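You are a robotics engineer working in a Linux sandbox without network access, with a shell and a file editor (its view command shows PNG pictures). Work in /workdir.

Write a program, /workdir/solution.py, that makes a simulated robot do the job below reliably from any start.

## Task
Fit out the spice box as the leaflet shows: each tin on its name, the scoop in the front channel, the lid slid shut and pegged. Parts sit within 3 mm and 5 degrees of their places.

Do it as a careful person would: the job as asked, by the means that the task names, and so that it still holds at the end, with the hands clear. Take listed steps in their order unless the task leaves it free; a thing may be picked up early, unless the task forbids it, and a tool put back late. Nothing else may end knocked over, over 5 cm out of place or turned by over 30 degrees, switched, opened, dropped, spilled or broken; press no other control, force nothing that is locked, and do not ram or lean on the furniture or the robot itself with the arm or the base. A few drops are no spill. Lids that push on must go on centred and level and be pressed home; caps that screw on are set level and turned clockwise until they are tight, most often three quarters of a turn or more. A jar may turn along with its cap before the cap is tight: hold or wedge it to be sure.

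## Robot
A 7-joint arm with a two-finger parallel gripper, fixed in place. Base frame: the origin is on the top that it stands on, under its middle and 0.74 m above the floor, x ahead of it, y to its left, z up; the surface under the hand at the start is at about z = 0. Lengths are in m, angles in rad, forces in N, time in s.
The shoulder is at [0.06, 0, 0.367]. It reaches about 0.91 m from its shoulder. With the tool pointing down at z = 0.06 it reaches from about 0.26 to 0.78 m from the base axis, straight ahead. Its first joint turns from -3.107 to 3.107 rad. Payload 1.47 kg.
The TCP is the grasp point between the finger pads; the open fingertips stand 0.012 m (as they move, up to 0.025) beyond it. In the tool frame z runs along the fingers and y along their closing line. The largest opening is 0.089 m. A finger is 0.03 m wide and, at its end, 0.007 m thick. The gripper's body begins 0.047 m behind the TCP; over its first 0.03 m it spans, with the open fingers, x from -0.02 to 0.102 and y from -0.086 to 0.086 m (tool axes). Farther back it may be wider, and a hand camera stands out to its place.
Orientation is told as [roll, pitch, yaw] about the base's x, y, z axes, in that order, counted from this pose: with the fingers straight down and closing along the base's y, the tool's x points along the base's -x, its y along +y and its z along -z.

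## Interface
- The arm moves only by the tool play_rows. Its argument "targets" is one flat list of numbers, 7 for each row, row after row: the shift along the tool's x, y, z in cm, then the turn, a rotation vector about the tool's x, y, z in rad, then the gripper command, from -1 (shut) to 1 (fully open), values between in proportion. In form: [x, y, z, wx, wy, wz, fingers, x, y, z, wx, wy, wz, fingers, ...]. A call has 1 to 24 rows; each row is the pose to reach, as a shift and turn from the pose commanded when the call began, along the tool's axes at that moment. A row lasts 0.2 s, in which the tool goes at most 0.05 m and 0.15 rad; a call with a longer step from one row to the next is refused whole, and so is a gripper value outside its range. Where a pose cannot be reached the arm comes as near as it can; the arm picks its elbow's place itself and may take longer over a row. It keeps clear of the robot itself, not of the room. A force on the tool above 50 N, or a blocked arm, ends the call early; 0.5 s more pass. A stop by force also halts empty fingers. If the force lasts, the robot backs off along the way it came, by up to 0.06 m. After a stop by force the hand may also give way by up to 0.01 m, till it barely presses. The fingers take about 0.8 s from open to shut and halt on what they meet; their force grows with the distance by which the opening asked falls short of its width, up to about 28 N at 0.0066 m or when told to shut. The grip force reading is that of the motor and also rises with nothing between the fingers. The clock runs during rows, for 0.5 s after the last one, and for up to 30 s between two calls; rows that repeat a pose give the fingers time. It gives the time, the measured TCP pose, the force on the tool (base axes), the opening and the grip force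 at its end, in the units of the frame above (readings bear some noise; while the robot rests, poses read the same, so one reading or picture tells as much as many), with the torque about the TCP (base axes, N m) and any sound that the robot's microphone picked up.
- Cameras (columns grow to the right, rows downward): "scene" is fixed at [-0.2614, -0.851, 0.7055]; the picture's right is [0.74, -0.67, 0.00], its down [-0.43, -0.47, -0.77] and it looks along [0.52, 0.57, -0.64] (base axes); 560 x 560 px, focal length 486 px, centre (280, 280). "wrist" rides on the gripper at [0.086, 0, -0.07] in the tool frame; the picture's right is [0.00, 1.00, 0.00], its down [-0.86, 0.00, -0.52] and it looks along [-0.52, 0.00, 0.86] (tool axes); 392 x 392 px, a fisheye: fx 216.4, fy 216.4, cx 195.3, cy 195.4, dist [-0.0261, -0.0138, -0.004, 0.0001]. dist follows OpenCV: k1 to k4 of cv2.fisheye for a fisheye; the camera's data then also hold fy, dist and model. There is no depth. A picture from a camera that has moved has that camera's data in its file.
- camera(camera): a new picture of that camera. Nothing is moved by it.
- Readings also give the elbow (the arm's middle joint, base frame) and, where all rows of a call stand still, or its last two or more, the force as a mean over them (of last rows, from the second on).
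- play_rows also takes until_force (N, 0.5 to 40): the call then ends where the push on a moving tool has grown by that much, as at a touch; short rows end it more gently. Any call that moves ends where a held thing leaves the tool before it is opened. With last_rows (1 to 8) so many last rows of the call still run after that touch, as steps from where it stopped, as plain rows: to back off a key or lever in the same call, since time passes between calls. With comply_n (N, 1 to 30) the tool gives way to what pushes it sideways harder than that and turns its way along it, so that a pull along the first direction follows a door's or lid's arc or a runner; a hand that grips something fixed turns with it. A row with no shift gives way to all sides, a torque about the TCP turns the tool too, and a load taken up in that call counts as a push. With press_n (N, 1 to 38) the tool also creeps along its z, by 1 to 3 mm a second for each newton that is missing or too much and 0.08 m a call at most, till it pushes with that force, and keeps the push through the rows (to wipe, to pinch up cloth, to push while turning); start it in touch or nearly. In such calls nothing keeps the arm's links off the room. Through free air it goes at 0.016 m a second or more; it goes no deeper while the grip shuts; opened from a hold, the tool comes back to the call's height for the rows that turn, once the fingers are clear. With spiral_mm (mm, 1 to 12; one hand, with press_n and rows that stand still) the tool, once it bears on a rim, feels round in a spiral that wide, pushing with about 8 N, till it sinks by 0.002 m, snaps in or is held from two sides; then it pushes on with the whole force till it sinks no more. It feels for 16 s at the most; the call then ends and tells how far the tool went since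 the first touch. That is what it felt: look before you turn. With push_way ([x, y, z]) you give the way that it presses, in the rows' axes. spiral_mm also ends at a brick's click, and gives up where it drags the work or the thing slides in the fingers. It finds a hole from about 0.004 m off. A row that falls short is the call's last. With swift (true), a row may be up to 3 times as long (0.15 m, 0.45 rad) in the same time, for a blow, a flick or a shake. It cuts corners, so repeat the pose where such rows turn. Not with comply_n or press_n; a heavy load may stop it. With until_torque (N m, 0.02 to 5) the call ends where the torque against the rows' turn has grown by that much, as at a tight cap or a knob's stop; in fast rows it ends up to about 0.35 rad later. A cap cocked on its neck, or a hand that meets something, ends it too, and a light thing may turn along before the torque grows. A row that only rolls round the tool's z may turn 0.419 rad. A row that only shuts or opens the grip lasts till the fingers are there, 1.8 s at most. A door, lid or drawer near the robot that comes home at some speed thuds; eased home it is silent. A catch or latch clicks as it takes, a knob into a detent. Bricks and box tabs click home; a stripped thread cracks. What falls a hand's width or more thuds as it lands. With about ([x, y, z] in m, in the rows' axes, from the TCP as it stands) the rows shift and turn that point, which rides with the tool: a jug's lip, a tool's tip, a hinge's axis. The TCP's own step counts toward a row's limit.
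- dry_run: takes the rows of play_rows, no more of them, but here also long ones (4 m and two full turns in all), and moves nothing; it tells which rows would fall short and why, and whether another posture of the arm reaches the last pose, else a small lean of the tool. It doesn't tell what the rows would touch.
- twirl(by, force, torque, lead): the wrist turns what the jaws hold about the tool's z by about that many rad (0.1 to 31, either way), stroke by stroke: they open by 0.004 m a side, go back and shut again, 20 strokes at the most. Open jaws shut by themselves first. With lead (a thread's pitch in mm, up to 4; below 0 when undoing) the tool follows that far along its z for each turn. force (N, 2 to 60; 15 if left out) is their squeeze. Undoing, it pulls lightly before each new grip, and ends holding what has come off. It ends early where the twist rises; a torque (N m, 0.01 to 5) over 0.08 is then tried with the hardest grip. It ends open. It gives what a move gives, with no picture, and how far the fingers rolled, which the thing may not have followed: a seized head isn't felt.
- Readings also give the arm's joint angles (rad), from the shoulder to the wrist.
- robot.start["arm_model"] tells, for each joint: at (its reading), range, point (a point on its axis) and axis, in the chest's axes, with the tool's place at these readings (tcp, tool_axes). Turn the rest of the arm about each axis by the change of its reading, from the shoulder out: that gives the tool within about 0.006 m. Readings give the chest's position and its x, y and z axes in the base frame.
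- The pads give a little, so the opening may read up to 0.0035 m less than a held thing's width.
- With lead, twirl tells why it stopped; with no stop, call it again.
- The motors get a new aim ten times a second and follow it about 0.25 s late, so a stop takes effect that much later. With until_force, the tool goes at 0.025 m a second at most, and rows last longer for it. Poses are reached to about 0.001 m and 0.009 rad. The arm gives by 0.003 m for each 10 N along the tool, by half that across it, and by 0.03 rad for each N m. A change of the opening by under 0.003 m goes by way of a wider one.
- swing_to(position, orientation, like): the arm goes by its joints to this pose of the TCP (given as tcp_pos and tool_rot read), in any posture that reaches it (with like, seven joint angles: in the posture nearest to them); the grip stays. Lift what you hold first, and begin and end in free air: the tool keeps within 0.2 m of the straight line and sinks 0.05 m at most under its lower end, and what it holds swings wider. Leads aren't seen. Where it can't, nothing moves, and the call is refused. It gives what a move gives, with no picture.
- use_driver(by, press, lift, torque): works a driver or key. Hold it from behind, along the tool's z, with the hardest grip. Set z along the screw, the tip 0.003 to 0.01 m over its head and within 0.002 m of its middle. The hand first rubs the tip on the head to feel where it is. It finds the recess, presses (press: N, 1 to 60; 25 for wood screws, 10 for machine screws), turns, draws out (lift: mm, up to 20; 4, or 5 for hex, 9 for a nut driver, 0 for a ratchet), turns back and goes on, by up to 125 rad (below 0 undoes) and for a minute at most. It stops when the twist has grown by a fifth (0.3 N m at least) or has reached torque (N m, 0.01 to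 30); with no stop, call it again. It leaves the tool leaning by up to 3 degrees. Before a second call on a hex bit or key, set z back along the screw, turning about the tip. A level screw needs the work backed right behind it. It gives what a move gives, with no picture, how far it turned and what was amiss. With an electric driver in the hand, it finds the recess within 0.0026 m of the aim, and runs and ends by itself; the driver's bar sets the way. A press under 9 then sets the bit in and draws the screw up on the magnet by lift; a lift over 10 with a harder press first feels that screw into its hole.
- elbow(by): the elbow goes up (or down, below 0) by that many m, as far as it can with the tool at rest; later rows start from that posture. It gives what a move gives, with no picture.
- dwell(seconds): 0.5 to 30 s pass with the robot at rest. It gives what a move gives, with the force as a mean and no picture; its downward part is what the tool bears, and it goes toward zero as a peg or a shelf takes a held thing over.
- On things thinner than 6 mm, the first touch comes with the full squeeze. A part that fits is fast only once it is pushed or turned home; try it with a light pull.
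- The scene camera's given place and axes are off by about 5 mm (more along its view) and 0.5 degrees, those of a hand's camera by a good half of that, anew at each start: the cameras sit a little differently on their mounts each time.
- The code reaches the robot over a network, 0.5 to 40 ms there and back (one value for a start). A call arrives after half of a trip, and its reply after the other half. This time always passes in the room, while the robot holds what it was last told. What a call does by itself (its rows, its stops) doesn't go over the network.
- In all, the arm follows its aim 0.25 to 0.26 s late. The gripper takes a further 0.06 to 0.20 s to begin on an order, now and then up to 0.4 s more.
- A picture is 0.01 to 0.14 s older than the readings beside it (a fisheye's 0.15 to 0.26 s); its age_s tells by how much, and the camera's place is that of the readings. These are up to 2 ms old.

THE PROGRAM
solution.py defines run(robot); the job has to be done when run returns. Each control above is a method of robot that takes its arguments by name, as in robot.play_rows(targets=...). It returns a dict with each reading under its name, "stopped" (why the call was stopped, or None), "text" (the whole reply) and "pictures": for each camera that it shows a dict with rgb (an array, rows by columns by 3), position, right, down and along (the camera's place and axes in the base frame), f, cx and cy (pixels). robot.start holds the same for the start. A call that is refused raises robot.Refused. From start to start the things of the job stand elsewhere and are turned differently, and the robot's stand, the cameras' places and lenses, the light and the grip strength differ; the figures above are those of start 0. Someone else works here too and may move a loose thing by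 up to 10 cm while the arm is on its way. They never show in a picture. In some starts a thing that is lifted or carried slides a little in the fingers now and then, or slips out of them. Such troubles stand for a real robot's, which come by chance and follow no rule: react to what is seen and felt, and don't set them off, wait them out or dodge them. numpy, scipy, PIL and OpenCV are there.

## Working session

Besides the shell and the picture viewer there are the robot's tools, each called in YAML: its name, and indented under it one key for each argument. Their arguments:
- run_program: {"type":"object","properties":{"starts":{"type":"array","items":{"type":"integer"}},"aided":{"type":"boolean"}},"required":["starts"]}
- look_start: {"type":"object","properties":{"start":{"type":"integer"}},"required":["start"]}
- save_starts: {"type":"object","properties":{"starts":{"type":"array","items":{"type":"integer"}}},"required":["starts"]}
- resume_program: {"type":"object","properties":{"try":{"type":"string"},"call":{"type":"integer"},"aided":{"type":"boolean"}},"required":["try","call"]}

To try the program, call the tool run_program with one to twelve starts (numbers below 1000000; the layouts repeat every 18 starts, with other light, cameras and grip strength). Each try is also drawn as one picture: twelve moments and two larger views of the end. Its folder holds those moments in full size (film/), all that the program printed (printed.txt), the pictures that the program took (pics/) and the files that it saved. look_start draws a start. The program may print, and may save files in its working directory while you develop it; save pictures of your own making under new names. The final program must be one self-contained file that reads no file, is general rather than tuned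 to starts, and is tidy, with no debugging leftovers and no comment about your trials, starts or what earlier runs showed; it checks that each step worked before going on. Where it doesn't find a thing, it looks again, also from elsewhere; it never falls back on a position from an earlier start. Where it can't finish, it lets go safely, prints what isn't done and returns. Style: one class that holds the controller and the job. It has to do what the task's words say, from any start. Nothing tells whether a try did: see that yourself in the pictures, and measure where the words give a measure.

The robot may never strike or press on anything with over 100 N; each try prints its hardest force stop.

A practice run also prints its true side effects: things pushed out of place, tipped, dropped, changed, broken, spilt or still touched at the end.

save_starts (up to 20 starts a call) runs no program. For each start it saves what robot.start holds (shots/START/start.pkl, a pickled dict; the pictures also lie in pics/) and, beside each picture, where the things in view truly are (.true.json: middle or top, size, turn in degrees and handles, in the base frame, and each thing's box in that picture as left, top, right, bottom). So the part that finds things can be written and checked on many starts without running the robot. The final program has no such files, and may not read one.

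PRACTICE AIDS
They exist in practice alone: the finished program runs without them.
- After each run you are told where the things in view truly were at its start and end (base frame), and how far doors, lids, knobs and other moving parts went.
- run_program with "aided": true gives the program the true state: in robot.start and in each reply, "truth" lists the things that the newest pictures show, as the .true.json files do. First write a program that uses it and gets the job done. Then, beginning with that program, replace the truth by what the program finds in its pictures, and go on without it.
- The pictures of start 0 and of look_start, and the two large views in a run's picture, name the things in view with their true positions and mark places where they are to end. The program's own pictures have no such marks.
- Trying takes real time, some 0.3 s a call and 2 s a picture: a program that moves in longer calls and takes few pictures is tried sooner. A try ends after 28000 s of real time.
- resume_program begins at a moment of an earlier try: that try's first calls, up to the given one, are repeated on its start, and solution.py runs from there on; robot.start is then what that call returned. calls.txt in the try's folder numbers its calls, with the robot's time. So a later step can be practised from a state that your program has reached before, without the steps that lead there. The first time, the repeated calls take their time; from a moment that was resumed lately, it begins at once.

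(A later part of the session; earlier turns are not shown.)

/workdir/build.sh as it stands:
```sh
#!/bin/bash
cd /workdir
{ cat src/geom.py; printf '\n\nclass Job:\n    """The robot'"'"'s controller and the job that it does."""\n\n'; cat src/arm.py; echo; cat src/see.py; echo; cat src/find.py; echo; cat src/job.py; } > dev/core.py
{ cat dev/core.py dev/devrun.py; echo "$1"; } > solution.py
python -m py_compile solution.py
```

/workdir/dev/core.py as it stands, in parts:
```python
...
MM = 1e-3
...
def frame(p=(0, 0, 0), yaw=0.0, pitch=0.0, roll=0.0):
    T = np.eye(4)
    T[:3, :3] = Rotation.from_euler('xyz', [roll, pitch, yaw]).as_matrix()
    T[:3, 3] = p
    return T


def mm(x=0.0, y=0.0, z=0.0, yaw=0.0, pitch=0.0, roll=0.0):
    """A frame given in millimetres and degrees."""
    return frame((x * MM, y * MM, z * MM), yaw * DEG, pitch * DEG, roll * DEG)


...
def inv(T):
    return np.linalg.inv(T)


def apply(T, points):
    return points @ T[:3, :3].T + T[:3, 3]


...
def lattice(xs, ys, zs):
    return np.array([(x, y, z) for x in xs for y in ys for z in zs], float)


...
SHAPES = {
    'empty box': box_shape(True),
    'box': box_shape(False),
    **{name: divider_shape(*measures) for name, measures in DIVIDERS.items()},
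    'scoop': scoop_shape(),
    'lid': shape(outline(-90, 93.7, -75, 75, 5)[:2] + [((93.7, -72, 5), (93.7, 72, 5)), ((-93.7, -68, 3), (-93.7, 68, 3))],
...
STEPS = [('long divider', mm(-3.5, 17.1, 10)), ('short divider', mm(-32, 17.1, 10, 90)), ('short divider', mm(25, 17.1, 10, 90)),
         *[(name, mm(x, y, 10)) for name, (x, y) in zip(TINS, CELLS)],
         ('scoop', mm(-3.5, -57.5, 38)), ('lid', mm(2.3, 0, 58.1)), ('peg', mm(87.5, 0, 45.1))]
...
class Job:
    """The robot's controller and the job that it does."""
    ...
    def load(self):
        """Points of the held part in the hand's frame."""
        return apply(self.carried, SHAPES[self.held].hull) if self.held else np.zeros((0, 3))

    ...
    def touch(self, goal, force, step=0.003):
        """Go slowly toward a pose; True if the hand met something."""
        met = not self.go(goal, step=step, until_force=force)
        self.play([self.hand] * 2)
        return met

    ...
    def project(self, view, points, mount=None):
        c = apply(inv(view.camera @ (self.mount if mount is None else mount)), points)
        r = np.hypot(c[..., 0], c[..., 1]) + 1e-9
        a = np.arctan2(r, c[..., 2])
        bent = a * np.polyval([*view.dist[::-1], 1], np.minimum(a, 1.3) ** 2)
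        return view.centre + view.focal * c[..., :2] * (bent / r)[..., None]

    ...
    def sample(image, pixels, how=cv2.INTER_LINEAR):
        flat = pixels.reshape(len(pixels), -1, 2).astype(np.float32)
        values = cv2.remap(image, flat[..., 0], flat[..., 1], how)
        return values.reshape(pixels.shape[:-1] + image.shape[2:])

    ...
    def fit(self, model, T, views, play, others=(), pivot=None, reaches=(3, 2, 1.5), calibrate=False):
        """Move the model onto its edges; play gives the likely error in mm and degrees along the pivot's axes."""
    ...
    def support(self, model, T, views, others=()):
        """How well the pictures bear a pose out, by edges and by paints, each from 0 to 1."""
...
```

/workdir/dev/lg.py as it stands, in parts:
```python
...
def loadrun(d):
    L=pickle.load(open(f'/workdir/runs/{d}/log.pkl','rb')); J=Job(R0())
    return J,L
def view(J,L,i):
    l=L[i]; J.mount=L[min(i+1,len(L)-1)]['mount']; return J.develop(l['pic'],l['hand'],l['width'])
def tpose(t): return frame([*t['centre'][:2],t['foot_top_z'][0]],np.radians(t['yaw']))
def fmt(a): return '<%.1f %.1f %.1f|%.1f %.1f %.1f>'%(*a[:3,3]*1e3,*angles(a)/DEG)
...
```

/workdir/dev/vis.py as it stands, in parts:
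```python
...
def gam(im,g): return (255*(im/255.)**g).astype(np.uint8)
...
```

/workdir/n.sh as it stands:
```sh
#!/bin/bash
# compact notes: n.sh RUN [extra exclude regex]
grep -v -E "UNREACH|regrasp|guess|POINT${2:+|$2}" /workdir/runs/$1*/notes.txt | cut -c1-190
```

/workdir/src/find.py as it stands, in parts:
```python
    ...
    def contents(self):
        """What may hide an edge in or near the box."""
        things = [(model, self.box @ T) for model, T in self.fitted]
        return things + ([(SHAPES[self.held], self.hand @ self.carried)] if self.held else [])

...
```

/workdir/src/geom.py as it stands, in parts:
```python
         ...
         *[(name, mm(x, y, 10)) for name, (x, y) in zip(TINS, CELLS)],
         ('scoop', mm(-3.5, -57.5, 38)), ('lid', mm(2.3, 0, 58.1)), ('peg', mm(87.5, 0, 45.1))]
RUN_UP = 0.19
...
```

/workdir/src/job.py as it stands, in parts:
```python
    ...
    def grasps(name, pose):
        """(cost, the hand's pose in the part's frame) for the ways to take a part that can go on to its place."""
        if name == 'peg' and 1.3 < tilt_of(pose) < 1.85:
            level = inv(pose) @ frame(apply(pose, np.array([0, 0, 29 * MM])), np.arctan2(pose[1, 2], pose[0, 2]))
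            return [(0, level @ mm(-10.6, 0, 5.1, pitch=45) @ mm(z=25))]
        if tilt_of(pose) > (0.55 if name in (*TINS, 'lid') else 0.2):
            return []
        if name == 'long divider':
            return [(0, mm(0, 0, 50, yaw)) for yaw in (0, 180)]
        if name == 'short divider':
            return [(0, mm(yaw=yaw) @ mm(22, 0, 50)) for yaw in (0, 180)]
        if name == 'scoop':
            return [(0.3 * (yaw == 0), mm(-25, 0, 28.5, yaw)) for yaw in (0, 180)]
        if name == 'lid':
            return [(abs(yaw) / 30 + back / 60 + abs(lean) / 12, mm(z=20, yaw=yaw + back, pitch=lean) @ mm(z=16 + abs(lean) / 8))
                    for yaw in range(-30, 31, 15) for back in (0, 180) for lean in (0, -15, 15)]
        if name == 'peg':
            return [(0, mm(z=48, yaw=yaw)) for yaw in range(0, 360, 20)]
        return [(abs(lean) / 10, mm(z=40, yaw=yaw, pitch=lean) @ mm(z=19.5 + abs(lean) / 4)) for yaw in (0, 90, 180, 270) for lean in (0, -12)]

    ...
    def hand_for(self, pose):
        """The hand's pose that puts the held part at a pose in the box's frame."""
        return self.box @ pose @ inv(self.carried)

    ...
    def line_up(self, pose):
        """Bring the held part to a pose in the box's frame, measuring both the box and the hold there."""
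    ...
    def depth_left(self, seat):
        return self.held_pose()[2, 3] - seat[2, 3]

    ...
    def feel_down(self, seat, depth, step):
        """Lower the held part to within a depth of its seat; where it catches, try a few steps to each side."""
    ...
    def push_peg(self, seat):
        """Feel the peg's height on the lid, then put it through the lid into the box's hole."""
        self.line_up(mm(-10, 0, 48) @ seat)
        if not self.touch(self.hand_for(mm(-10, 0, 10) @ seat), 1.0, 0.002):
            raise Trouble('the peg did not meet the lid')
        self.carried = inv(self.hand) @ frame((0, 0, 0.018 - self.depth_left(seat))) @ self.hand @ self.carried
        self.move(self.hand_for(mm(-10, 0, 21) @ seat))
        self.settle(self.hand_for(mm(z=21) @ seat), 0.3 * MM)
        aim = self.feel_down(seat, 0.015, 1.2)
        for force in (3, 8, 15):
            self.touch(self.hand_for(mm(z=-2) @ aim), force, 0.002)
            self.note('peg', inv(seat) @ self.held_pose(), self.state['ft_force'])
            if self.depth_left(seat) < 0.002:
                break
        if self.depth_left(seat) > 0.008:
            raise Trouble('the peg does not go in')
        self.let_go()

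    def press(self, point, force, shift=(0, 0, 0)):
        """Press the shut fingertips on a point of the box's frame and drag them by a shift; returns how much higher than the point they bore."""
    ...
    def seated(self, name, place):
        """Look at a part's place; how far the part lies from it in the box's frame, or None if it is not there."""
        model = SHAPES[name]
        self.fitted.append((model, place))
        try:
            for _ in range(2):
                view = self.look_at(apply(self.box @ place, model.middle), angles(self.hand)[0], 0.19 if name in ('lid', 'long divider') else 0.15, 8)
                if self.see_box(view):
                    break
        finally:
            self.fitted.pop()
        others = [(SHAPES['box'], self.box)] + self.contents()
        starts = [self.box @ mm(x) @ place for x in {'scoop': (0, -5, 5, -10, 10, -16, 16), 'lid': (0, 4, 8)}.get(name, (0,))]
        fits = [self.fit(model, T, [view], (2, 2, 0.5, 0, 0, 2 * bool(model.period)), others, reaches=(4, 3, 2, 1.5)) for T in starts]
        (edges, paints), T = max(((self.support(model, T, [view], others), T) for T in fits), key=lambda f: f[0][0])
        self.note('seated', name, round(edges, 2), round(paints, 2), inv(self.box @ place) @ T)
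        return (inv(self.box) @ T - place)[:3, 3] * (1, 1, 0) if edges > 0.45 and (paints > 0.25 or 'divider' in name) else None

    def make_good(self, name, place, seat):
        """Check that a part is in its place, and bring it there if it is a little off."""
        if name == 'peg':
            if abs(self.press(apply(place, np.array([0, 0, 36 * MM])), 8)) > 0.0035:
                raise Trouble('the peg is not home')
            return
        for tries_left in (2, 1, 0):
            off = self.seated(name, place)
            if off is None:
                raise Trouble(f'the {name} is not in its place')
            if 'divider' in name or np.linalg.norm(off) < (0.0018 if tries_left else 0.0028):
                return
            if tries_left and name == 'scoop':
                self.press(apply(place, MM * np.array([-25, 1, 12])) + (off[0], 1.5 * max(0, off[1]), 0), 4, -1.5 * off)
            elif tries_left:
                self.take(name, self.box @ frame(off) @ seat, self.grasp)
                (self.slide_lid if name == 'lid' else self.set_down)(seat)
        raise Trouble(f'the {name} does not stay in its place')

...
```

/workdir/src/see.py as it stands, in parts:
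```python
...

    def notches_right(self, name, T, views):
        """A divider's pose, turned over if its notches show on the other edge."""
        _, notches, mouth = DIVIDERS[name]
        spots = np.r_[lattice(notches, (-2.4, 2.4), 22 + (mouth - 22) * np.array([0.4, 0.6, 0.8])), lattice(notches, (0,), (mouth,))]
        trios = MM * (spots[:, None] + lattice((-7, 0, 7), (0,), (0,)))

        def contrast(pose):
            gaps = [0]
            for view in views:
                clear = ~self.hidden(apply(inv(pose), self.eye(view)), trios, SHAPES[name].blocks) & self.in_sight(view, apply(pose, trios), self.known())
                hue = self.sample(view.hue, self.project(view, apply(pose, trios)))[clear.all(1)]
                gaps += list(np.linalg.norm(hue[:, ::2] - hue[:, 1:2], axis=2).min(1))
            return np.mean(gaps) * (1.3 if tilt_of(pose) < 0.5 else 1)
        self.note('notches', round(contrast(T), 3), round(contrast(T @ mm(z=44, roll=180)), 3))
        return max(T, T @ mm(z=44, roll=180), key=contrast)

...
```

```bash
cd /workdir; ./n.sh 030; cat dev/lg.py; cat dev/p.py
```

```text
 620 c452 v0 spot scoop 0.78 <167.5 -22.0 16.0|-86.1 0.0 0.0>
 650 c467 v0 hook <157.1 -22.2 47.6|180.0 -42.0 0.0> <156.9 -23.4 47.7|179.9 -41.8 0.1>
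 679 c483 v4 spot scoop 0.53 <213.6 -19.0 10.0|-81.7 0.0 0.0>
 704 c557 v4 hook <191.6 -19.3 41.0|180.0 -15.0 0.0> <191.1 -19.8 39.7|179.9 -14.9 0.0>
 734 c573 v8 spot scoop 0.51 <262.6 -18.0 10.0|-89.4 0.0 0.0>
 734 c574 v8 take scoop 0.1 <262.3 7.0 38.5|90.6 0.0 0.0>
 747 c578 v9 spot scoop 0.6 <262.8 -18.0 10.0|-89.6 0.0 0.0>
 763 c589 v9 grip scoop 0.012 <-0.1 0.4 0.2|0.0 0.1 -0.2> False
 772 c597 v10 truth [-0.7 -0.1 -0.3] tilt 14 exp 14 w 12.0
 779 c600 v10 down scoop <-0.0 -0.7 1.2|-0.0 -0.0 -0.1>
 790 c612 v11 seated scoop 0.68 0.67 <10.1 2.3 -0.0|-1.3 0.0 0.0>
 801 c619 v11 press -0.6 [-15.1  -3.4   0. ] [0.6, 0.1, 0.3]
 808 c624 v12 seated scoop 0.65 0.74 <-12.0 -0.1 0.1|-0.2 0.0 0.0>
 817 c630 v12 press -0.7 [18.   0.2 -0. ] [0.7, -0.9, 0.3]
 827 c636 v13 seated scoop 0.72 0.74 <2.6 0.3 0.1|-0.7 0.0 0.0>
 838 c640 v14 spot lid 0.74 <163.4 -547.9 10.0|-90.3 0.0 0.0>
 838 c641 v14 take lid 2.6 <163.4 -547.9 46.0|-120.3 0.0 0.0>
 848 c646 v15 spot lid 0.65 <163.6 -546.9 10.0|-90.6 0.0 0.0>
 867 c659 v15 grip lid 0.0206 <-0.1 1.1 0.4|-0.3 0.2 0.2> False
 876 c667 v16 truth [-0.   0.1 -0.4] tilt 0 exp 0 w 20.6
 876 c667 v16 hold lid 0.72 <-0.2 -0.6 0.3|0.3 -0.5 -0.2> 0.73 <-0.3 -0.6 0.3|0.3 -0.5 -0.2>
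 881 c670 v16 porch <172.9 0.6 9.9|-0.1 -3.0 -1.8> [-0.2, -0.2, -1.6]
 889 c675 v17 truth [ 0.2  1.2 -0.1] tilt 0 exp 0 w 20.6
 889 c675 v17 hold lid 0.75 <0.5 0.2 -0.5|-0.2 0.1 -0.4> 0.75 <0.5 0.2 -0.5|-0.2 0.1 -0.4>
 889 c675 v17 entered <135.8 -0.5 0.1|-0.6 0.0 -0.0> [-0.1, -0.8, -1.1]
 895 c679 v18 truth [1.  0.9 0.3] tilt 0 exp 0 w 20.6
 895 c679 v18 slide <72.8 -0.9 0.1|-0.3 -0.3 0.4> <280.4 -306.6 0.0|-89.8 0.0 0.0> [0.2, 0.2, -0.2]
 901 c683 v19 truth [ 0.5 -0.1 -0.3] tilt 0 exp 0 w 20.6
 901 c683 v19 slide <16.0 0.1 0.7|-0.2 -0.3 0.2> <280.3 -306.3 0.0|-89.9 0.0 0.0> [0.0, -0.1, -1.2]
 905 c687 v20 truth [ 1.   0.4 -0.1] tilt 0 exp 1 w 20.6
 905 c687 v20 slide <-0.2 -0.1 1.5|-0.2 -0.6 0.2> <280.3 -306.0 0.0|-89.9 0.0 0.0> [-0.2, -4.9, -3.0]
 912 c695 v21 seated lid 0.89 1.03 <-1.2 0.6 -0.1|-0.5 0.0 0.0>
 929 c699 v22 spot peg 0.84 <155.2 -680.4 10.0|0.0 0.0 0.0>
 929 c700 v22 take peg 0.5 <155.2 -680.4 58.0|80.0 0.0 0.0>
 933 c704 v23 spot peg 0.71 <155.3 -679.7 10.0|0.0 0.0 0.0>
 947 c714 v23 grip peg 0.0137 <0.3 -0.2 -0.1|-0.0 0.0 0.0> False
 960 c722 v24 truth [-0.9  0.1  0.8] tilt 0 exp 0 w 13.7
 960 c722 v24 hold peg 0.58 <-0.0 -0.3 1.1|-0.0 0.5 -0.3> 0.58 <-0.0 -0.3 1.1|-0.0 0.5 -0.3>
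 976 c734 v24 down peg <-0.3 0.4 15.0|-0.0 0.1 0.1>
 978 c736 v24 peg <0.1 0.1 10.3|-0.1 -0.1 0.1> [-0.5, -1.7, 0.6]
 981 c738 v24 peg <-0.1 0.4 -1.6|-0.1 -0.0 -0.1> [-1.9, -1.9, 0.4]
 996 c747 v24 press -2.7 [0. 0. 0.] [0.8, -0.7, 1.5]
import sys; sys.path.insert(0,'/workdir/dev')
import pickle
from vis import grid, gam
exec(open('/workdir/dev/core.py').read())
class R0: start={}
def loadrun(d):
    L=pickle.load(open(f'/workdir/runs/{d}/log.pkl','rb')); J=Job(R0())
    return J,L
def view(J,L,i):
    l=L[i]; J.mount=L[min(i+1,len(L)-1)]['mount']; return J.develop(l['pic'],l['hand'],l['width'])
def tpose(t): return frame([*t['centre'][:2],t['foot_top_z'][0]],np.radians(t['yaw']))
def fmt(a): return '<%.1f %.1f %.1f|%.1f %.1f %.1f>'%(*a[:3,3]*1e3,*angles(a)/DEG)
def draw(J,v,items,k=3,crop=None,g=0.8,at=None):
    im=gam(cv2.resize(v.rgb[:,:,::-1],None,fx=k,fy=k,interpolation=cv2.INTER_CUBIC).clip(0,255),g).copy()
    for m,T in items:
        mid,half=J.edges(m,apply(inv(T),J.eye(v))); ok=J.in_sight(v,apply(T,mid))
        for p,o in zip((J.project(v,apply(T,mid))+.5)*k-.5,ok): cv2.circle(im,(int(p[0]*8),int(p[1]*8)),8,(0,255,0) if o else (0,0,255),-1,cv2.LINE_AA,3)
    if crop:
        c=((J.project(v,apply(items[0][1],items[0][0].mid)).mean(0) if at is None else np.array(at))*k).astype(int); im=cv2.copyMakeBorder(im,*[2000]*4,0); im=im[c[1]+2000-crop:c[1]+2000+crop,c[0]+2000-crop:c[0]+2000+crop]
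    return im
exec(open('/workdir/dev/lg.py').read())
# usage: p.py run i,j,k [k] [gamma] [cols]
J,L=loadrun(sys.argv[1]); k=float(sys.argv[3]) if len(sys.argv)>3 else 1.3; g=float(sys.argv[4]) if len(sys.argv)>4 else .7
ims=[]
for i in map(int,sys.argv[2].split(',')):
    v=view(J,L,i); im=gam(cv2.resize(v.rgb[:,:,::-1],None,fx=k,fy=k,interpolation=cv2.INTER_CUBIC).clip(0,255),g).copy(); cv2.putText(im,str(i),(8,22),0,.7,(0,0,255),2); ims.append(im)
cv2.imwrite('v/a.png',grid(ims,int(sys.argv[5]) if len(sys.argv)>5 else 3))
```

```bash
cd /workdir; cat > dev/s1.py <<'E'
exec(open('/workdir/dev/lg.py').read())
J,L=loadrun(sys.argv[1])
for i,l in enumerate(L):
    if not l['truth']: continue
    b=[t for t in l['truth'] if 'box' in t['name'] and 'lid' not in t['name']]
    s=[t for t in l['truth'] if sys.argv[2] in t['name']]
    if s and b:
        B=tpose(b[0]); t=s[0]
        print(i,l['held'],np.round(apply(inv(l['box']),np.array(t['centre']))*1e3,1),t['yaw'],t['tilt'],t['foot_top_z'],'box',b[0]['centre'],b[0]['yaw'],fmt(l['box']))
E
python dev/s1.py 030_start0 scoop; python dev/p.py 030_start0 10,11,12,13 1.6 0.7 2
```

```text
0 None [-284.8 -116.    22. ] -86.0 0 [0.016, 0.028] box [0.281, -0.307, 0.035] -90.0 <280.6 -307.0 0.0|-90.1 0.0 0.0>
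1 None [-287.9  -67.    16. ] -83.0 0 [0.01, 0.022] box [0.281, -0.307, 0.035] -90.0 <280.6 -307.0 0.0|-90.1 0.0 0.0>
2 None [-288.6  -67.7   16. ] -83.0 0 [0.01, 0.022] box [0.281, -0.307, 0.035] -90.0 <280.3 -307.9 0.0|-90.3 0.0 0.0>
3 None [-288.6  -67.7   16. ] -83.0 0 [0.01, 0.022] box [0.281, -0.307, 0.035] -90.0 <280.3 -307.9 0.0|-90.3 0.0 0.0>
4 None [-288.6  -67.7   16. ] -83.0 0 [0.01, 0.022] box [0.281, -0.307, 0.035] -90.0 <280.3 -307.9 0.0|-90.3 0.0 0.0>
5 None [-288.8  -18.7   16. ] -90.0 0 [0.01, 0.022] box [0.281, -0.307, 0.035] -90.0 <280.3 -307.9 0.0|-90.3 0.0 0.0>
6 None [-289.2  -17.1   16. ] -90.0 0 [0.01, 0.022] box [0.281, -0.307, 0.035] -90.0 <280.0 -308.2 0.0|-90.0 0.0 0.0>
7 None [-289.2  -17.1   16. ] -90.0 0 [0.01, 0.022] box [0.281, -0.307, 0.035] -90.0 <280.0 -308.2 0.0|-90.0 0.0 0.0>
8 None [-289.2  -17.1   16. ] -90.0 0 [0.01, 0.022] box [0.281, -0.307, 0.035] -90.0 <280.0 -308.2 0.0|-90.0 0.0 0.0>
9 None [-289.2  -17.1   16. ] -90.0 0 [0.01, 0.022] box [0.281, -0.307, 0.035] -90.0 <280.0 -308.2 0.0|-90.0 0.0 0.0>
10 scoop [ -0.2 -56.  105. ] -90.0 14 [0.086, 0.125] box [0.281, -0.307, 0.035] -90.0 <280.0 -308.2 0.0|-90.0 0.0 0.0>
11 None [ -3.8 -55.6  44. ] -90.0 0 [0.038, 0.05] box [0.28, -0.307, 0.035] -90.0 <280.6 -306.9 0.0|-90.1 0.0 0.0>
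12 None [-15.1 -58.3  44. ] -90.0 0 [0.038, 0.05] box [0.281, -0.307, 0.035] -90.0 <280.3 -307.1 0.0|-90.1 0.0 0.0>
13 None [ -0.8 -57.3  44. ] -90.0 0 [0.038, 0.05] box [0.281, -0.307, 0.035] -90.0 <280.3 -306.9 0.0|-90.1 0.0 0.0>
14 None [ -1.1 -57.3  44. ] -90.0 0 [0.038, 0.05] box [0.281, -0.307, 0.035] -90.0 <280.3 -307.2 0.0|-90.1 0.0 0.0>
15 None [ -1.1 -57.3  44. ] -90.0 0 [0.038, 0.05] box [0.281, -0.307, 0.035] -90.0 <280.3 -307.2 0.0|-90.1 0.0 0.0>
16 lid [ -1.1 -57.3  44. ] -90.0 0 [0.038, 0.05] box [0.281, -0.307, 0.035] -90.0 <280.3 -307.2 0.0|-90.1 0.0 0.0>
17 lid [ -0.6 -57.   44. ] -90.0 0 [0.038, 0.05] box [0.281, -0.307, 0.035] -90.0 <280.0 -306.6 0.0|-90.0 0.0 0.0>
18 lid [ -0.9 -58.   44. ] -90.0 0 [0.038, 0.05] box [0.28, -0.307, 0.035] -90.0 <280.0 -306.6 0.0|-89.8 0.0 0.0>
19 lid [ -0.8 -58.4  44. ] -90.0 0 [0.038, 0.05] box [0.28, -0.307, 0.035] -90.0 <280.4 -306.6 0.0|-89.8 0.0 0.0>
20 lid [ -1.4 -58.3  44. ] -90.0 0 [0.038, 0.05] box [0.28, -0.307, 0.035] -90.0 <280.3 -306.3 0.0|-89.9 0.0 0.0>
21 None [ -1.1 -58.3  44. ] -90.0 0 [0.038, 0.05] box [0.28, -0.307, 0.035] -90.0 <280.3 -306.0 0.0|-89.9 0.0 0.0>
22 None [ -1.6 -58.3  44. ] -90.0 0 [0.038, 0.05] box [0.28, -0.307, 0.035] -90.0 <280.3 -306.6 0.0|-90.1 0.0 0.0>
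23 None [ -1.6 -58.3  44. ] -90.0 0 [0.038, 0.05] box [0.28, -0.307, 0.035] -90.0 <280.3 -306.6 0.0|-90.1 0.0 0.0>
24 peg [ -1.6 -58.3  44. ] -90.0 0 [0.038, 0.05] box [0.28, -0.307, 0.035] -90.0 <280.3 -306.6 0.0|-90.1 0.0 0.0>
```

View /workdir/v/a.png

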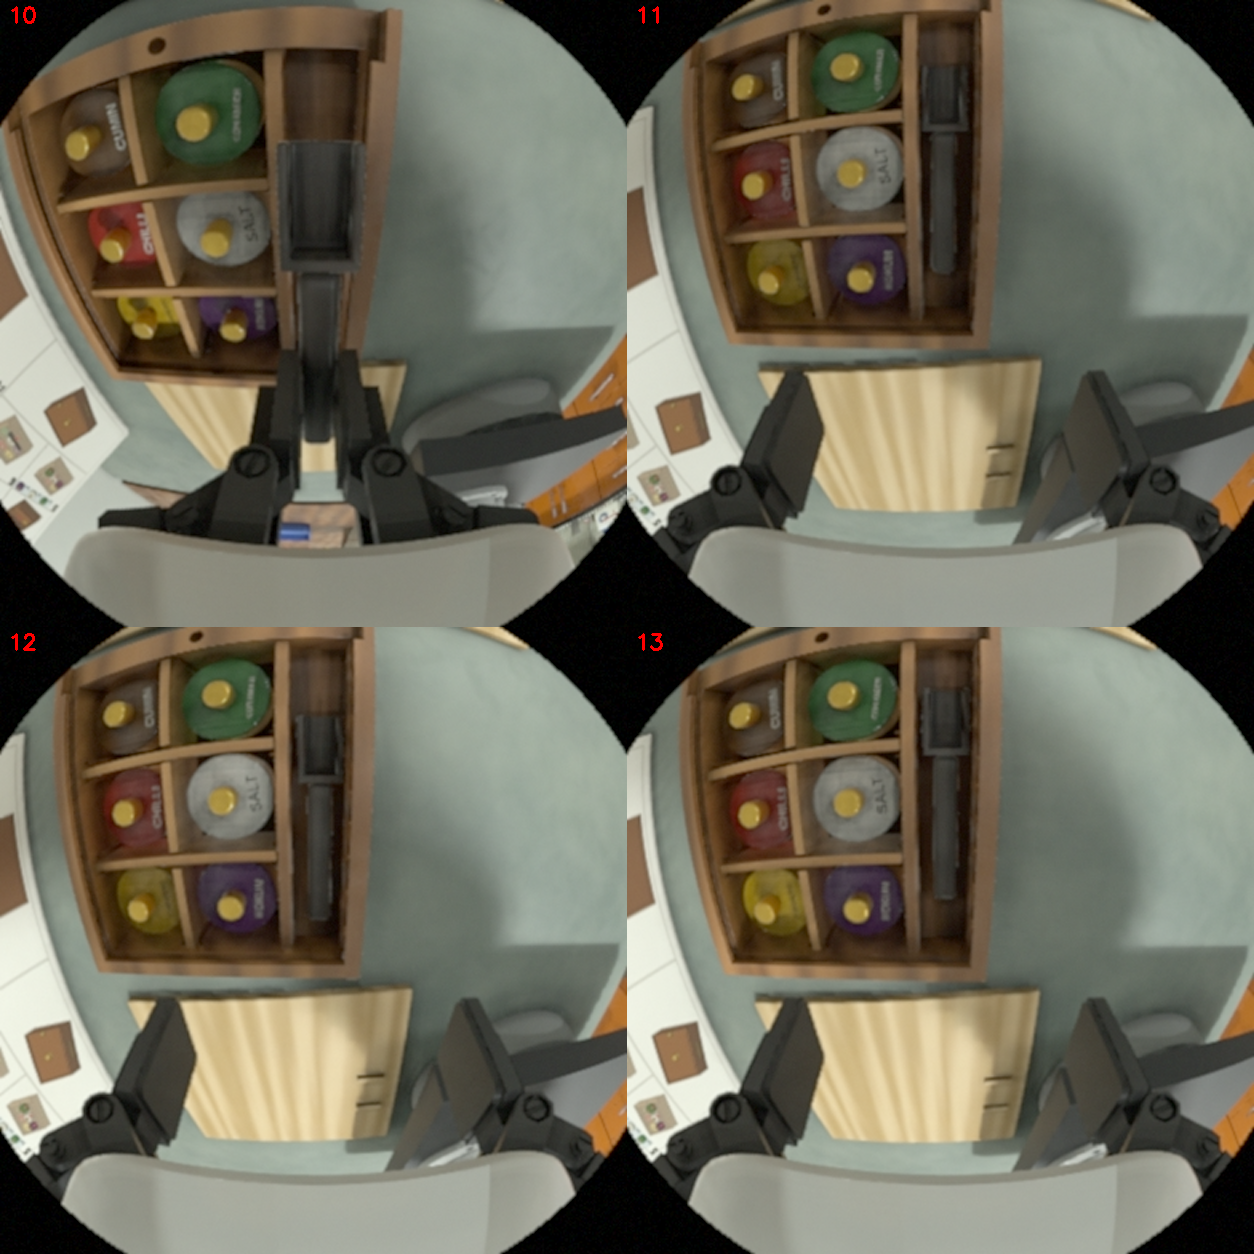

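```bash
cd /workdir; cat > dev/s2.py <<'E'
exec(open('/workdir/dev/lg.py').read())
import glob,os
out=[]
for d in sorted(glob.glob('runs/*/log.pkl')):
    n=d.split('/')[1]
    try: J,L=loadrun(n)
    except Exception as e: print(n,e); continue
    for i,l in enumerate(L):
        if not isinstance(l,dict) or not l.get('truth') or l.get('box') is None or l.get('held'): continue
        s=[t for t in l['truth'] if 'scoop' in t['name']]
        if s and abs(s[0]['foot_top_z'][0]-0.038)<0.003 and l['nfit']==9:
            print(n,i,l['nfit'],np.round(apply(inv(l['box']),np.array(s[0]['centre']))*1e3,1),fmt(inv(l['box'])@l['hand']))
E
python dev/s2.py
```

```text
013_start11 64 9 [ -5.2 -57.6  44. ] <59.3 -57.9 149.9|0.0 0.3 0.1>
019_start1 52 9 [ -5.8 -56.5  44. ] <42.4 -13.5 150.4|0.4 -0.1 0.1>
```

```bash
cd /workdir; sed -i "s/ and l\['nfit'\]==9:/ and (l['nfit']==9 or n.startswith('030')):/" dev/s2.py; python dev/s2.py | head -20; cat > dev/s3.py <<'E'
exec(open('/workdir/dev/lg.py').read())
Job.note=lambda s,*a:None
ims=[]
for n,i in [('013_start11',64),('019_start1',52),('030_start0',11),('030_start0',12),('030_start0',13)]:
    J,L=loadrun(n); v=view(J,L,i); J.box=L[i+1]['box']; J.fitted=[(SHAPES[a],T) for a,T in STEPS[:9]]
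    t=[t for t in L[i]['truth'] if 'scoop' in t['name']][0]
    print(n,i,np.round(apply(inv(J.box),np.array(t['centre']))*1e3-(-3.5,-57.5,44),1))
    model=SHAPES['scoop']; place=STEPS[9][1]; others=[(SHAPES['box'],J.box)]+J.contents()
    for x in (0,-5,5,-10,10,-16,16):
        T=J.fit(model,J.box@mm(x)@place,[v],(2,2,.5,0,0,2),others,reaches=(4,3,2,1.5))
        print('   ',x,np.round(J.support(model,T,[v],others),2),fmt(inv(J.box@place)@T))
    g=MM*lattice(np.arange(-90,85,.25),np.arange(-76,-36,.25),[50]).reshape(700,160,3)
    px=J.project(v,apply(J.box,g))
    a=gam(J.sample(v.rgb[:,:,::-1].copy(),px),.6); h=J.sample(v.hue,px)[...,0]
    ims+=[a,np.repeat(np.clip(h*500+50,0,255).astype(np.uint8)[...,None],3,2)]
cv2.imwrite('v/a.png',np.hstack(ims))
E
python dev/s3.py
```

```text
013_start11 64 9 [ -5.2 -57.6  44. ] <59.3 -57.9 149.9|0.0 0.3 0.1>
019_start1 52 9 [ -5.8 -56.5  44. ] <42.4 -13.5 150.4|0.4 -0.1 0.1>
030_start0 11 10 [ -3.8 -55.6  44. ] <-64.4 -56.4 151.2|179.8 -0.4 -0.2>
030_start0 12 10 [-15.1 -58.3  44. ] <-65.3 -56.5 150.1|-179.9 0.0 0.3>
030_start0 13 10 [ -0.8 -57.3  44. ] <-64.1 -57.5 148.5|-179.9 0.1 -0.1>
030_start0 14 10 [ -1.1 -57.3  44. ] <198.3 -116.7 189.7|-179.7 0.5 0.1>
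030_start0 15 10 [ -1.1 -57.3  44. ] <241.7 -116.4 106.1|-30.2 0.2 0.2>
030_start0 21 11 [ -1.1 -58.3  44. ] <52.5 -30.3 190.0|-30.4 -0.4 0.0>
030_start0 22 11 [ -1.6 -58.3  44. ] <322.1 -125.7 150.9|180.0 -0.2 0.1>
030_start0 23 11 [ -1.6 -58.3  44. ] <373.0 -124.2 118.8|169.9 0.3 0.0>
013_start11 64 [-1.9  0.5  0. ]
    0 [0.76 0.74] <-1.9 0.1 -0.1|0.6 0.0 0.0>
    -5 [0.74 0.74] <-5.4 0.1 0.0|0.7 0.0 0.0>
    5 [0.67 0.69] <2.3 0.1 -0.1|0.6 0.0 0.0>
    -10 [0.62 0.72] <-8.5 0.0 0.0|0.7 0.0 0.0>
    10 [0.55 0.67] <10.0 0.2 -0.1|0.7 0.0 0.0>
    -16 [0.43 0.64] <-16.2 0.0 0.0|1.0 0.0 0.0>
    16 [0.39 0.59] <16.0 -0.4 -0.1|-0.9 0.0 0.0>
019_start1 52 [-2.6  0.8  0. ]
    0 [0.68 0.74] <-3.2 0.8 -0.0|1.9 0.0 0.0>
    -5 [0.68 0.74] <-3.4 0.8 0.1|1.9 0.0 0.0>
    5 [0.64 0.67] <3.7 1.0 -0.0|-1.4 0.0 0.0>
    -10 [0.63 0.74] <-7.2 0.7 0.1|2.0 0.0 0.0>
    10 [0.61 0.67] <9.8 0.9 0.0|-1.3 0.0 0.0>
    -16 [0.4  0.64] <-16.1 0.5 0.0|2.1 0.0 0.0>
    16 [0.56 0.59] <15.5 0.8 -0.0|-1.2 0.0 0.0>
030_start0 11 [-0.6  2.2  0. ]
    0 [0.67 0.74] <-0.3 2.5 0.0|-1.3 0.0 0.0>
    -5 [0.62 0.74] <-3.6 2.5 0.0|-1.4 0.0 0.0>
    5 [0.68 0.74] <2.7 2.4 -0.0|-1.4 0.0 0.0>
    -10 [0.52 0.71] <-9.6 2.4 0.0|-1.8 0.0 0.0>
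    10 [0.68 0.67] <10.1 2.3 -0.0|-1.3 0.0 0.0>
    -16 [0.5  0.63] <-15.9 2.6 -0.0|-1.8 0.0 0.0>
    16 [0.39 0.65] <16.7 0.5 0.1|-3.4 0.0 0.0>
030_start0 12 [-11.3  -0.9   0. ]
    0 [0.51 0.67] <0.4 0.1 -0.0|0.2 0.0 0.0>
    -5 [0.59 0.74] <-8.7 -0.0 -0.1|0.1 0.0 0.0>
    5 [0.51 0.64] <4.9 0.2 -0.1|0.3 0.0 0.0>
    -10 [0.65 0.74] <-12.0 -0.1 0.1|-0.2 0.0 0.0>
    10 [0.48 0.58] <10.4 0.3 -0.0|0.4 0.0 0.0>
    -16 [0.54 0.74] <-15.4 -0.2 -0.0|-0.4 0.0 0.0>
    16 [0.47 0.49] <18.0 0.5 -0.0|0.2 0.0 0.0>
030_start0 13 [2.4 0.2 0. ]
    0 [0.64 0.74] <-0.9 0.3 0.0|-0.6 0.0 0.0>
    -5 [0.66 0.74] <-3.5 0.3 0.0|-0.8 0.0 0.0>
    5 [0.72 0.74] <2.6 0.3 0.1|-0.7 0.0 0.0>
    -10 [0.48 0.64] <-10.0 0.4 -0.0|-0.5 0.0 0.0>
    10 [0.51 0.67] <10.0 0.3 -0.0|-0.5 0.0 0.0>
    -16 [0.45 0.62] <-15.3 0.5 -0.0|-0.4 0.0 0.0>
    16 [0.49 0.67] <15.4 0.2 -0.0|-0.7 0.0 0.0>
```

View /workdir/v/a.png

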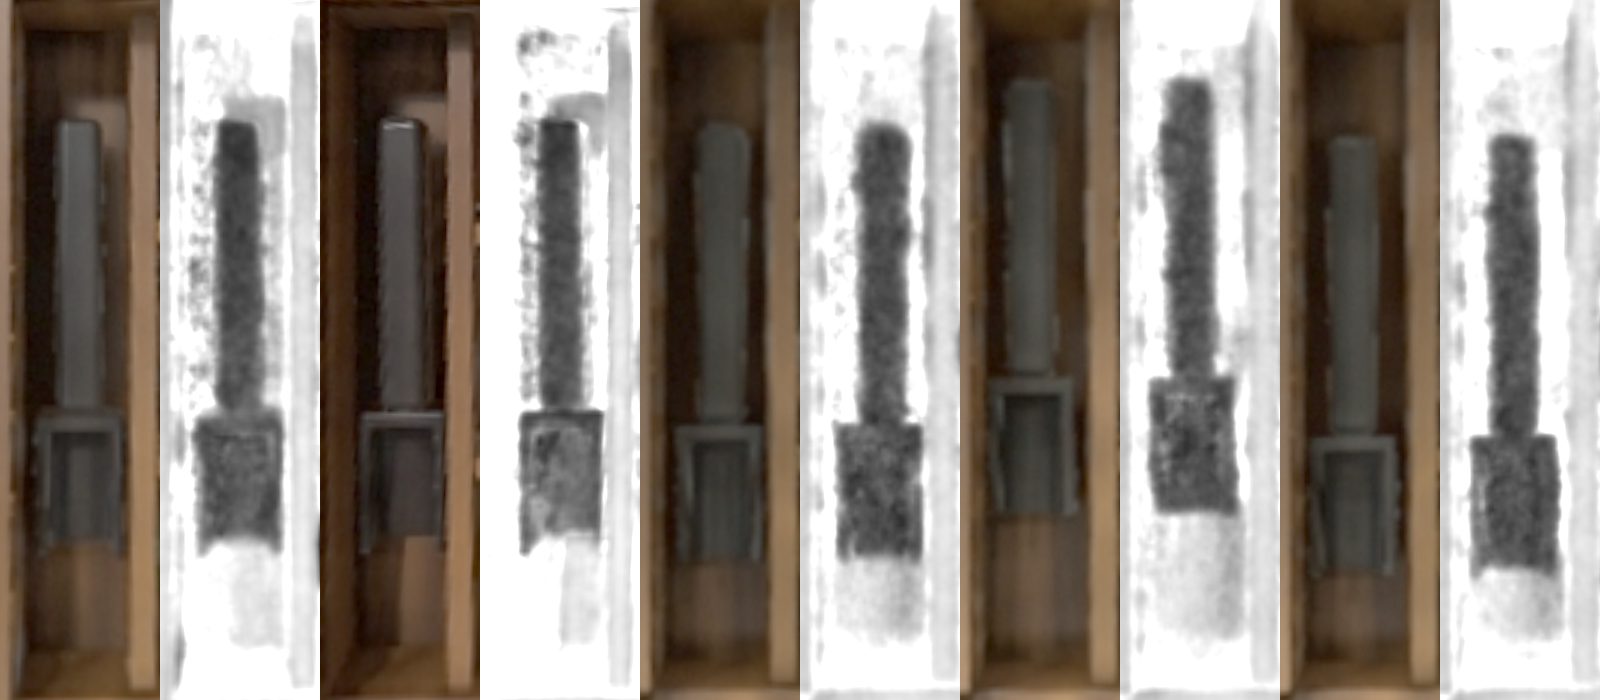

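```bash
cd /workdir; python - <<'E'
import re
p='src/see.py'; s=open(p).read()
s=s.replace('''    def notches_right(self''','''    def greyest(self, T, view):
        """The scoop's pose, shifted to where its outline covers the least of the box's brown wood."""
        top = MM * np.vstack([lattice(range(-54, 20, 2), (-4.5, -2, 2, 4.5), (12,)), lattice(range(21, 34, 2), range(-9, 10, 3), (12,)),
                              lattice(range(34, 55, 2), range(-9, 10, 3), (1,))])
        shifts = MM * lattice(np.arange(-28, 28.1, 0.5), np.arange(-4, 4.1), [0])
        brown = self.sample(view.hue, self.project(view, apply(T, shifts[:, None] + top)))[..., 0]
        return T @ frame(shifts[np.clip(brown, 0.1, 0.3).mean(1).argmin()])

    def notches_right(self''')
open(p,'w').write(s)
p='src/job.py'; s=open(p).read()
s=s.replace("""        starts = [self.box @ mm(x) @ place for x in {'scoop': (0, -5, 5, -10, 10, -16, 16), 'lid': (0, 4, 8)}.get(name, (0,))]
        fits = [self.fit(model, T, [view], (2, 2, 0.5, 0, 0, 2 * bool(model.period)), others, reaches=(4, 3, 2, 1.5)) for T in starts]
""","""        starts = [self.box @ mm(x) @ place for x in (0, 4, 8)[:3 if name == 'lid' else 1]]
        starts, reaches = ([self.greyest(starts[0], view)], (2, 1.5)) if name == 'scoop' else (starts, (4, 3, 2, 1.5))
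        fits = [self.fit(model, T, [view], (2, 2, 0.5, 0, 0, 2 * bool(model.period)), others, reaches=reaches) for T in starts]
""")
s=s.replace("4, -1.5 * off)","4, -1.35 * off)")
s=s.replace("""            if abs(self.press(apply(place, np.array([0, 0, 36 * MM])), 8)) > 0.0035:""","""            if not -0.007 < self.press(apply(place, np.array([0, 0, 36 * MM])), 8) < 0.001:""")
open(p,'w').write(s)
E
./build.sh; cat > dev/s3.py <<'E'
exec(open('/workdir/dev/lg.py').read())
Job.note=lambda s,*a:None
for n,i in [('013_start11',64),('019_start1',52),('030_start0',11),('030_start0',12),('030_start0',13)]:
    J,L=loadrun(n); v=view(J,L,i); J.box=L[i+1]['box']; J.fitted=[(SHAPES[a],T) for a,T in STEPS[:9]]
    t=[t for t in L[i]['truth'] if 'scoop' in t['name']][0]
    print(n,i,np.round(apply(inv(J.box),np.array(t['centre']))*1e3-(-3.5,-57.5,44),1))
    model=SHAPES['scoop']; place=STEPS[9][1]; others=[(SHAPES['box'],J.box)]+J.contents()
    G=J.greyest(J.box@place,v)
    T=J.fit(model,G,[v],(2,2,.5,0,0,2),others,reaches=(2,1.5))
    print('   ',fmt(inv(J.box@place)@G),np.round(J.support(model,T,[v],others),2),fmt(inv(J.box@place)@T))
E
python dev/s3.py; grep -h -i "peg" runs/01[0-3]*/printed.txt | head -8; ls runs/013_start11; python - <<'E'
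import json,glob
for f in sorted(glob.glob('/workdir/shots/0/pics/*.json'))[:4]: print(f)
E
```

```text
013_start11 64 [-1.9  0.5  0. ]
    <-2.0 1.0 0.0|0.0 0.0 0.0> [0.7  0.74] <-2.0 1.5 0.1|-1.0 0.0 0.0>
019_start1 52 [-2.6  0.8  0. ]
    <-3.5 1.0 0.0|-0.0 0.0 0.0> [0.66 0.74] <-3.4 1.7 -0.0|0.1 0.0 0.0>
030_start0 11 [-0.6  2.2  0. ]
    <-0.5 2.0 0.0|0.0 0.0 0.0> [0.67 0.74] <-0.3 2.7 -0.0|-0.7 0.0 0.0>
030_start0 12 [-11.3  -0.9   0. ]
    <-12.0 -1.0 0.0|0.0 0.0 0.0> [0.7  0.74] <-11.9 -1.6 0.1|1.3 0.0 0.0>
030_start0 13 [2.4 0.2 0. ]
    <2.5 -0.0 0.0|0.0 0.0 0.0> [0.72 0.74] <2.5 0.3 0.1|-0.7 0.0 0.0>
EXC Trouble('the peg slipped out of the fingers')
calls.txt
film
film.png
log.pkl
notes.txt
pics
printed.txt
solution.py
/workdir/shots/0/pics/000_scene.json
/workdir/shots/0/pics/000_scene.true.json
/workdir/shots/0/pics/000_wrist.json
/workdir/shots/0/pics/000_wrist.true.json
```

```bash
cd /workdir; python - <<'E'
import pickle,glob,json
for d in sorted(glob.glob('runs/*/log.pkl')):
    L=pickle.load(open(d,'rb'))
    if not L or not isinstance(L[-1],dict): continue
    for l in L[-2:]:
        for t in l.get('truth') or []:
            if 'peg' in t['name'] and t['foot_top_z'][0]>0.035 and t['foot_top_z'][0]<0.05: print(d,t)
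J=json.load(open('shots/0/pics/000_scene.true.json'))
for t in (J if isinstance(J,list) else J.get('things',J)): 
    if 'peg' in t['name'] or 'scoop' in t['name']: print(t)
E
ls runs/030_start0 runs/030_start0/film; tail -5 runs/030_start0/printed.txt
```

```text
runs/009_start9/log.pkl {'name': 'lid peg', 'centre': [0.316, 0.064, 0.057], 'size': [0.014, 0.014, 0.036], 'yaw': 89.0, 'tilt': 107, 'foot_top_z': [0.045, 0.069]}
{'name': 'spice scoop', 'centre': [0.165, -0.022, 0.022], 'size': [0.11, 0.022, 0.012], 'yaw': -86.0, 'tilt': 0, 'foot_top_z': [0.016, 0.028], 'box': [187, 256, 196, 267]}
{'name': 'lid peg', 'centre': [0.155, -0.681, 0.029], 'size': [0.014, 0.014, 0.036], 'yaw': -90.0, 'tilt': 0, 'foot_top_z': [0.011, 0.047], 'box': [403, 434, 414, 447]}
runs/030_start0:
calls.txt
film
film.png
log.pkl
notes.txt
pics
points.pkl
printed.txt
solution.py

runs/030_start0/film:
00_610s.png
01_643s.png
02_678s.png
03_718s.png
04_757s.png
05_797s.png
06_797s.png
07_844s.png
08_889s.png
09_936s.png
10_985s.png
11_999s.png
The spice box is fitted out, shut and pegged.
fitted 12
```

View /workdir/runs/030_start0/film.png

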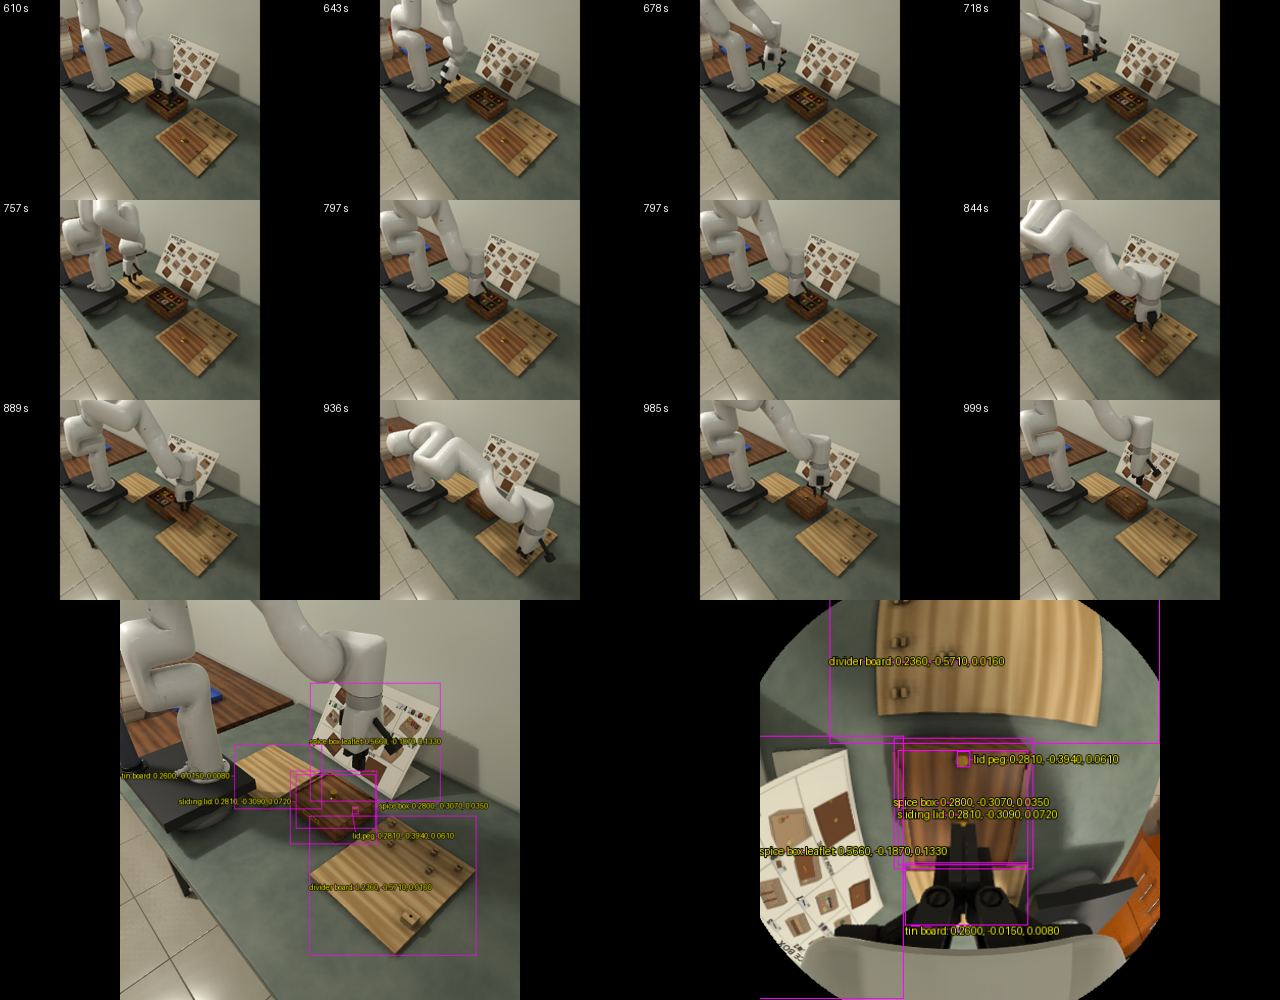

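```bash
cd /workdir; python - <<'E'
p='src/geom.py'; s=open(p).read()
s=s.replace("('peg', mm(87.5, 0, 45.1))","('peg', mm(87.5, 0, 43.1))")
open(p,'w').write(s)
p='src/see.py'; s=open(p).read()
s=s.replace("np.arange(-4, 4.1), [0])","np.arange(-4, 4.1, 0.5), [0])")
open(p,'w').write(s)
p='src/job.py'; s=open(p).read()
s=s.replace("""            if not -0.007 < self.press(apply(place, np.array([0, 0, 36 * MM])), 8) < 0.001:""","""            if abs(self.press(apply(place, np.array([0, 0, 36 * MM])), 8) + 0.001) > 0.003:""")
s=s.replace("""        self.line_up(mm(-10, 0, 48) @ seat)
        if not self.touch(self.hand_for(mm(-10, 0, 10) @ seat), 1.0, 0.002):""","""        self.line_up(mm(-10, 0, 50) @ seat)
        if not self.touch(self.hand_for(mm(-10, 0, 12) @ seat), 1.0, 0.002):""")
s=s.replace("0.018 - self.depth_left(seat))) @ self.hand @ self.carried","0.02 - self.depth_left(seat))) @ self.hand @ self.carried")
s=s.replace("mm(-10, 0, 21) @ seat","mm(-10, 0, 23) @ seat").replace("mm(z=21) @ seat), 0.3","mm(z=23) @ seat), 0.3").replace("self.feel_down(seat, 0.015, 1.2)","self.feel_down(seat, 0.017, 1.2)")
s=s.replace("""        starts = [self.box @ mm(x) @ place for x in (0, 4, 8)[:3 if name == 'lid' else 1]]
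        starts, reaches = ([self.greyest(starts[0], view)], (2, 1.5)) if name == 'scoop' else (starts, (4, 3, 2, 1.5))
        fits = [self.fit(model, T, [view], (2, 2, 0.5, 0, 0, 2 * bool(model.period)), others, reaches=reaches) for T in starts]
""","""        if name == 'scoop':
            fits = [self.fit(model, self.greyest(self.box @ place, view), [view], (0.2, 0.2, 0.2, 0, 0, 2), others, reaches=(2, 1.5))]
        else:
            fits = [self.fit(model, self.box @ mm(x) @ place, [view], (2, 2, 0.5, 0, 0, 2 * bool(model.period)), others, reaches=(4, 3, 2, 1.5))
                    for x in ((0, 4, 8) if name == 'lid' else (0,))]
""")
open(p,'w').write(s)
E
./build.sh "GIVE_UP=4"
```

```text
(no output)
```

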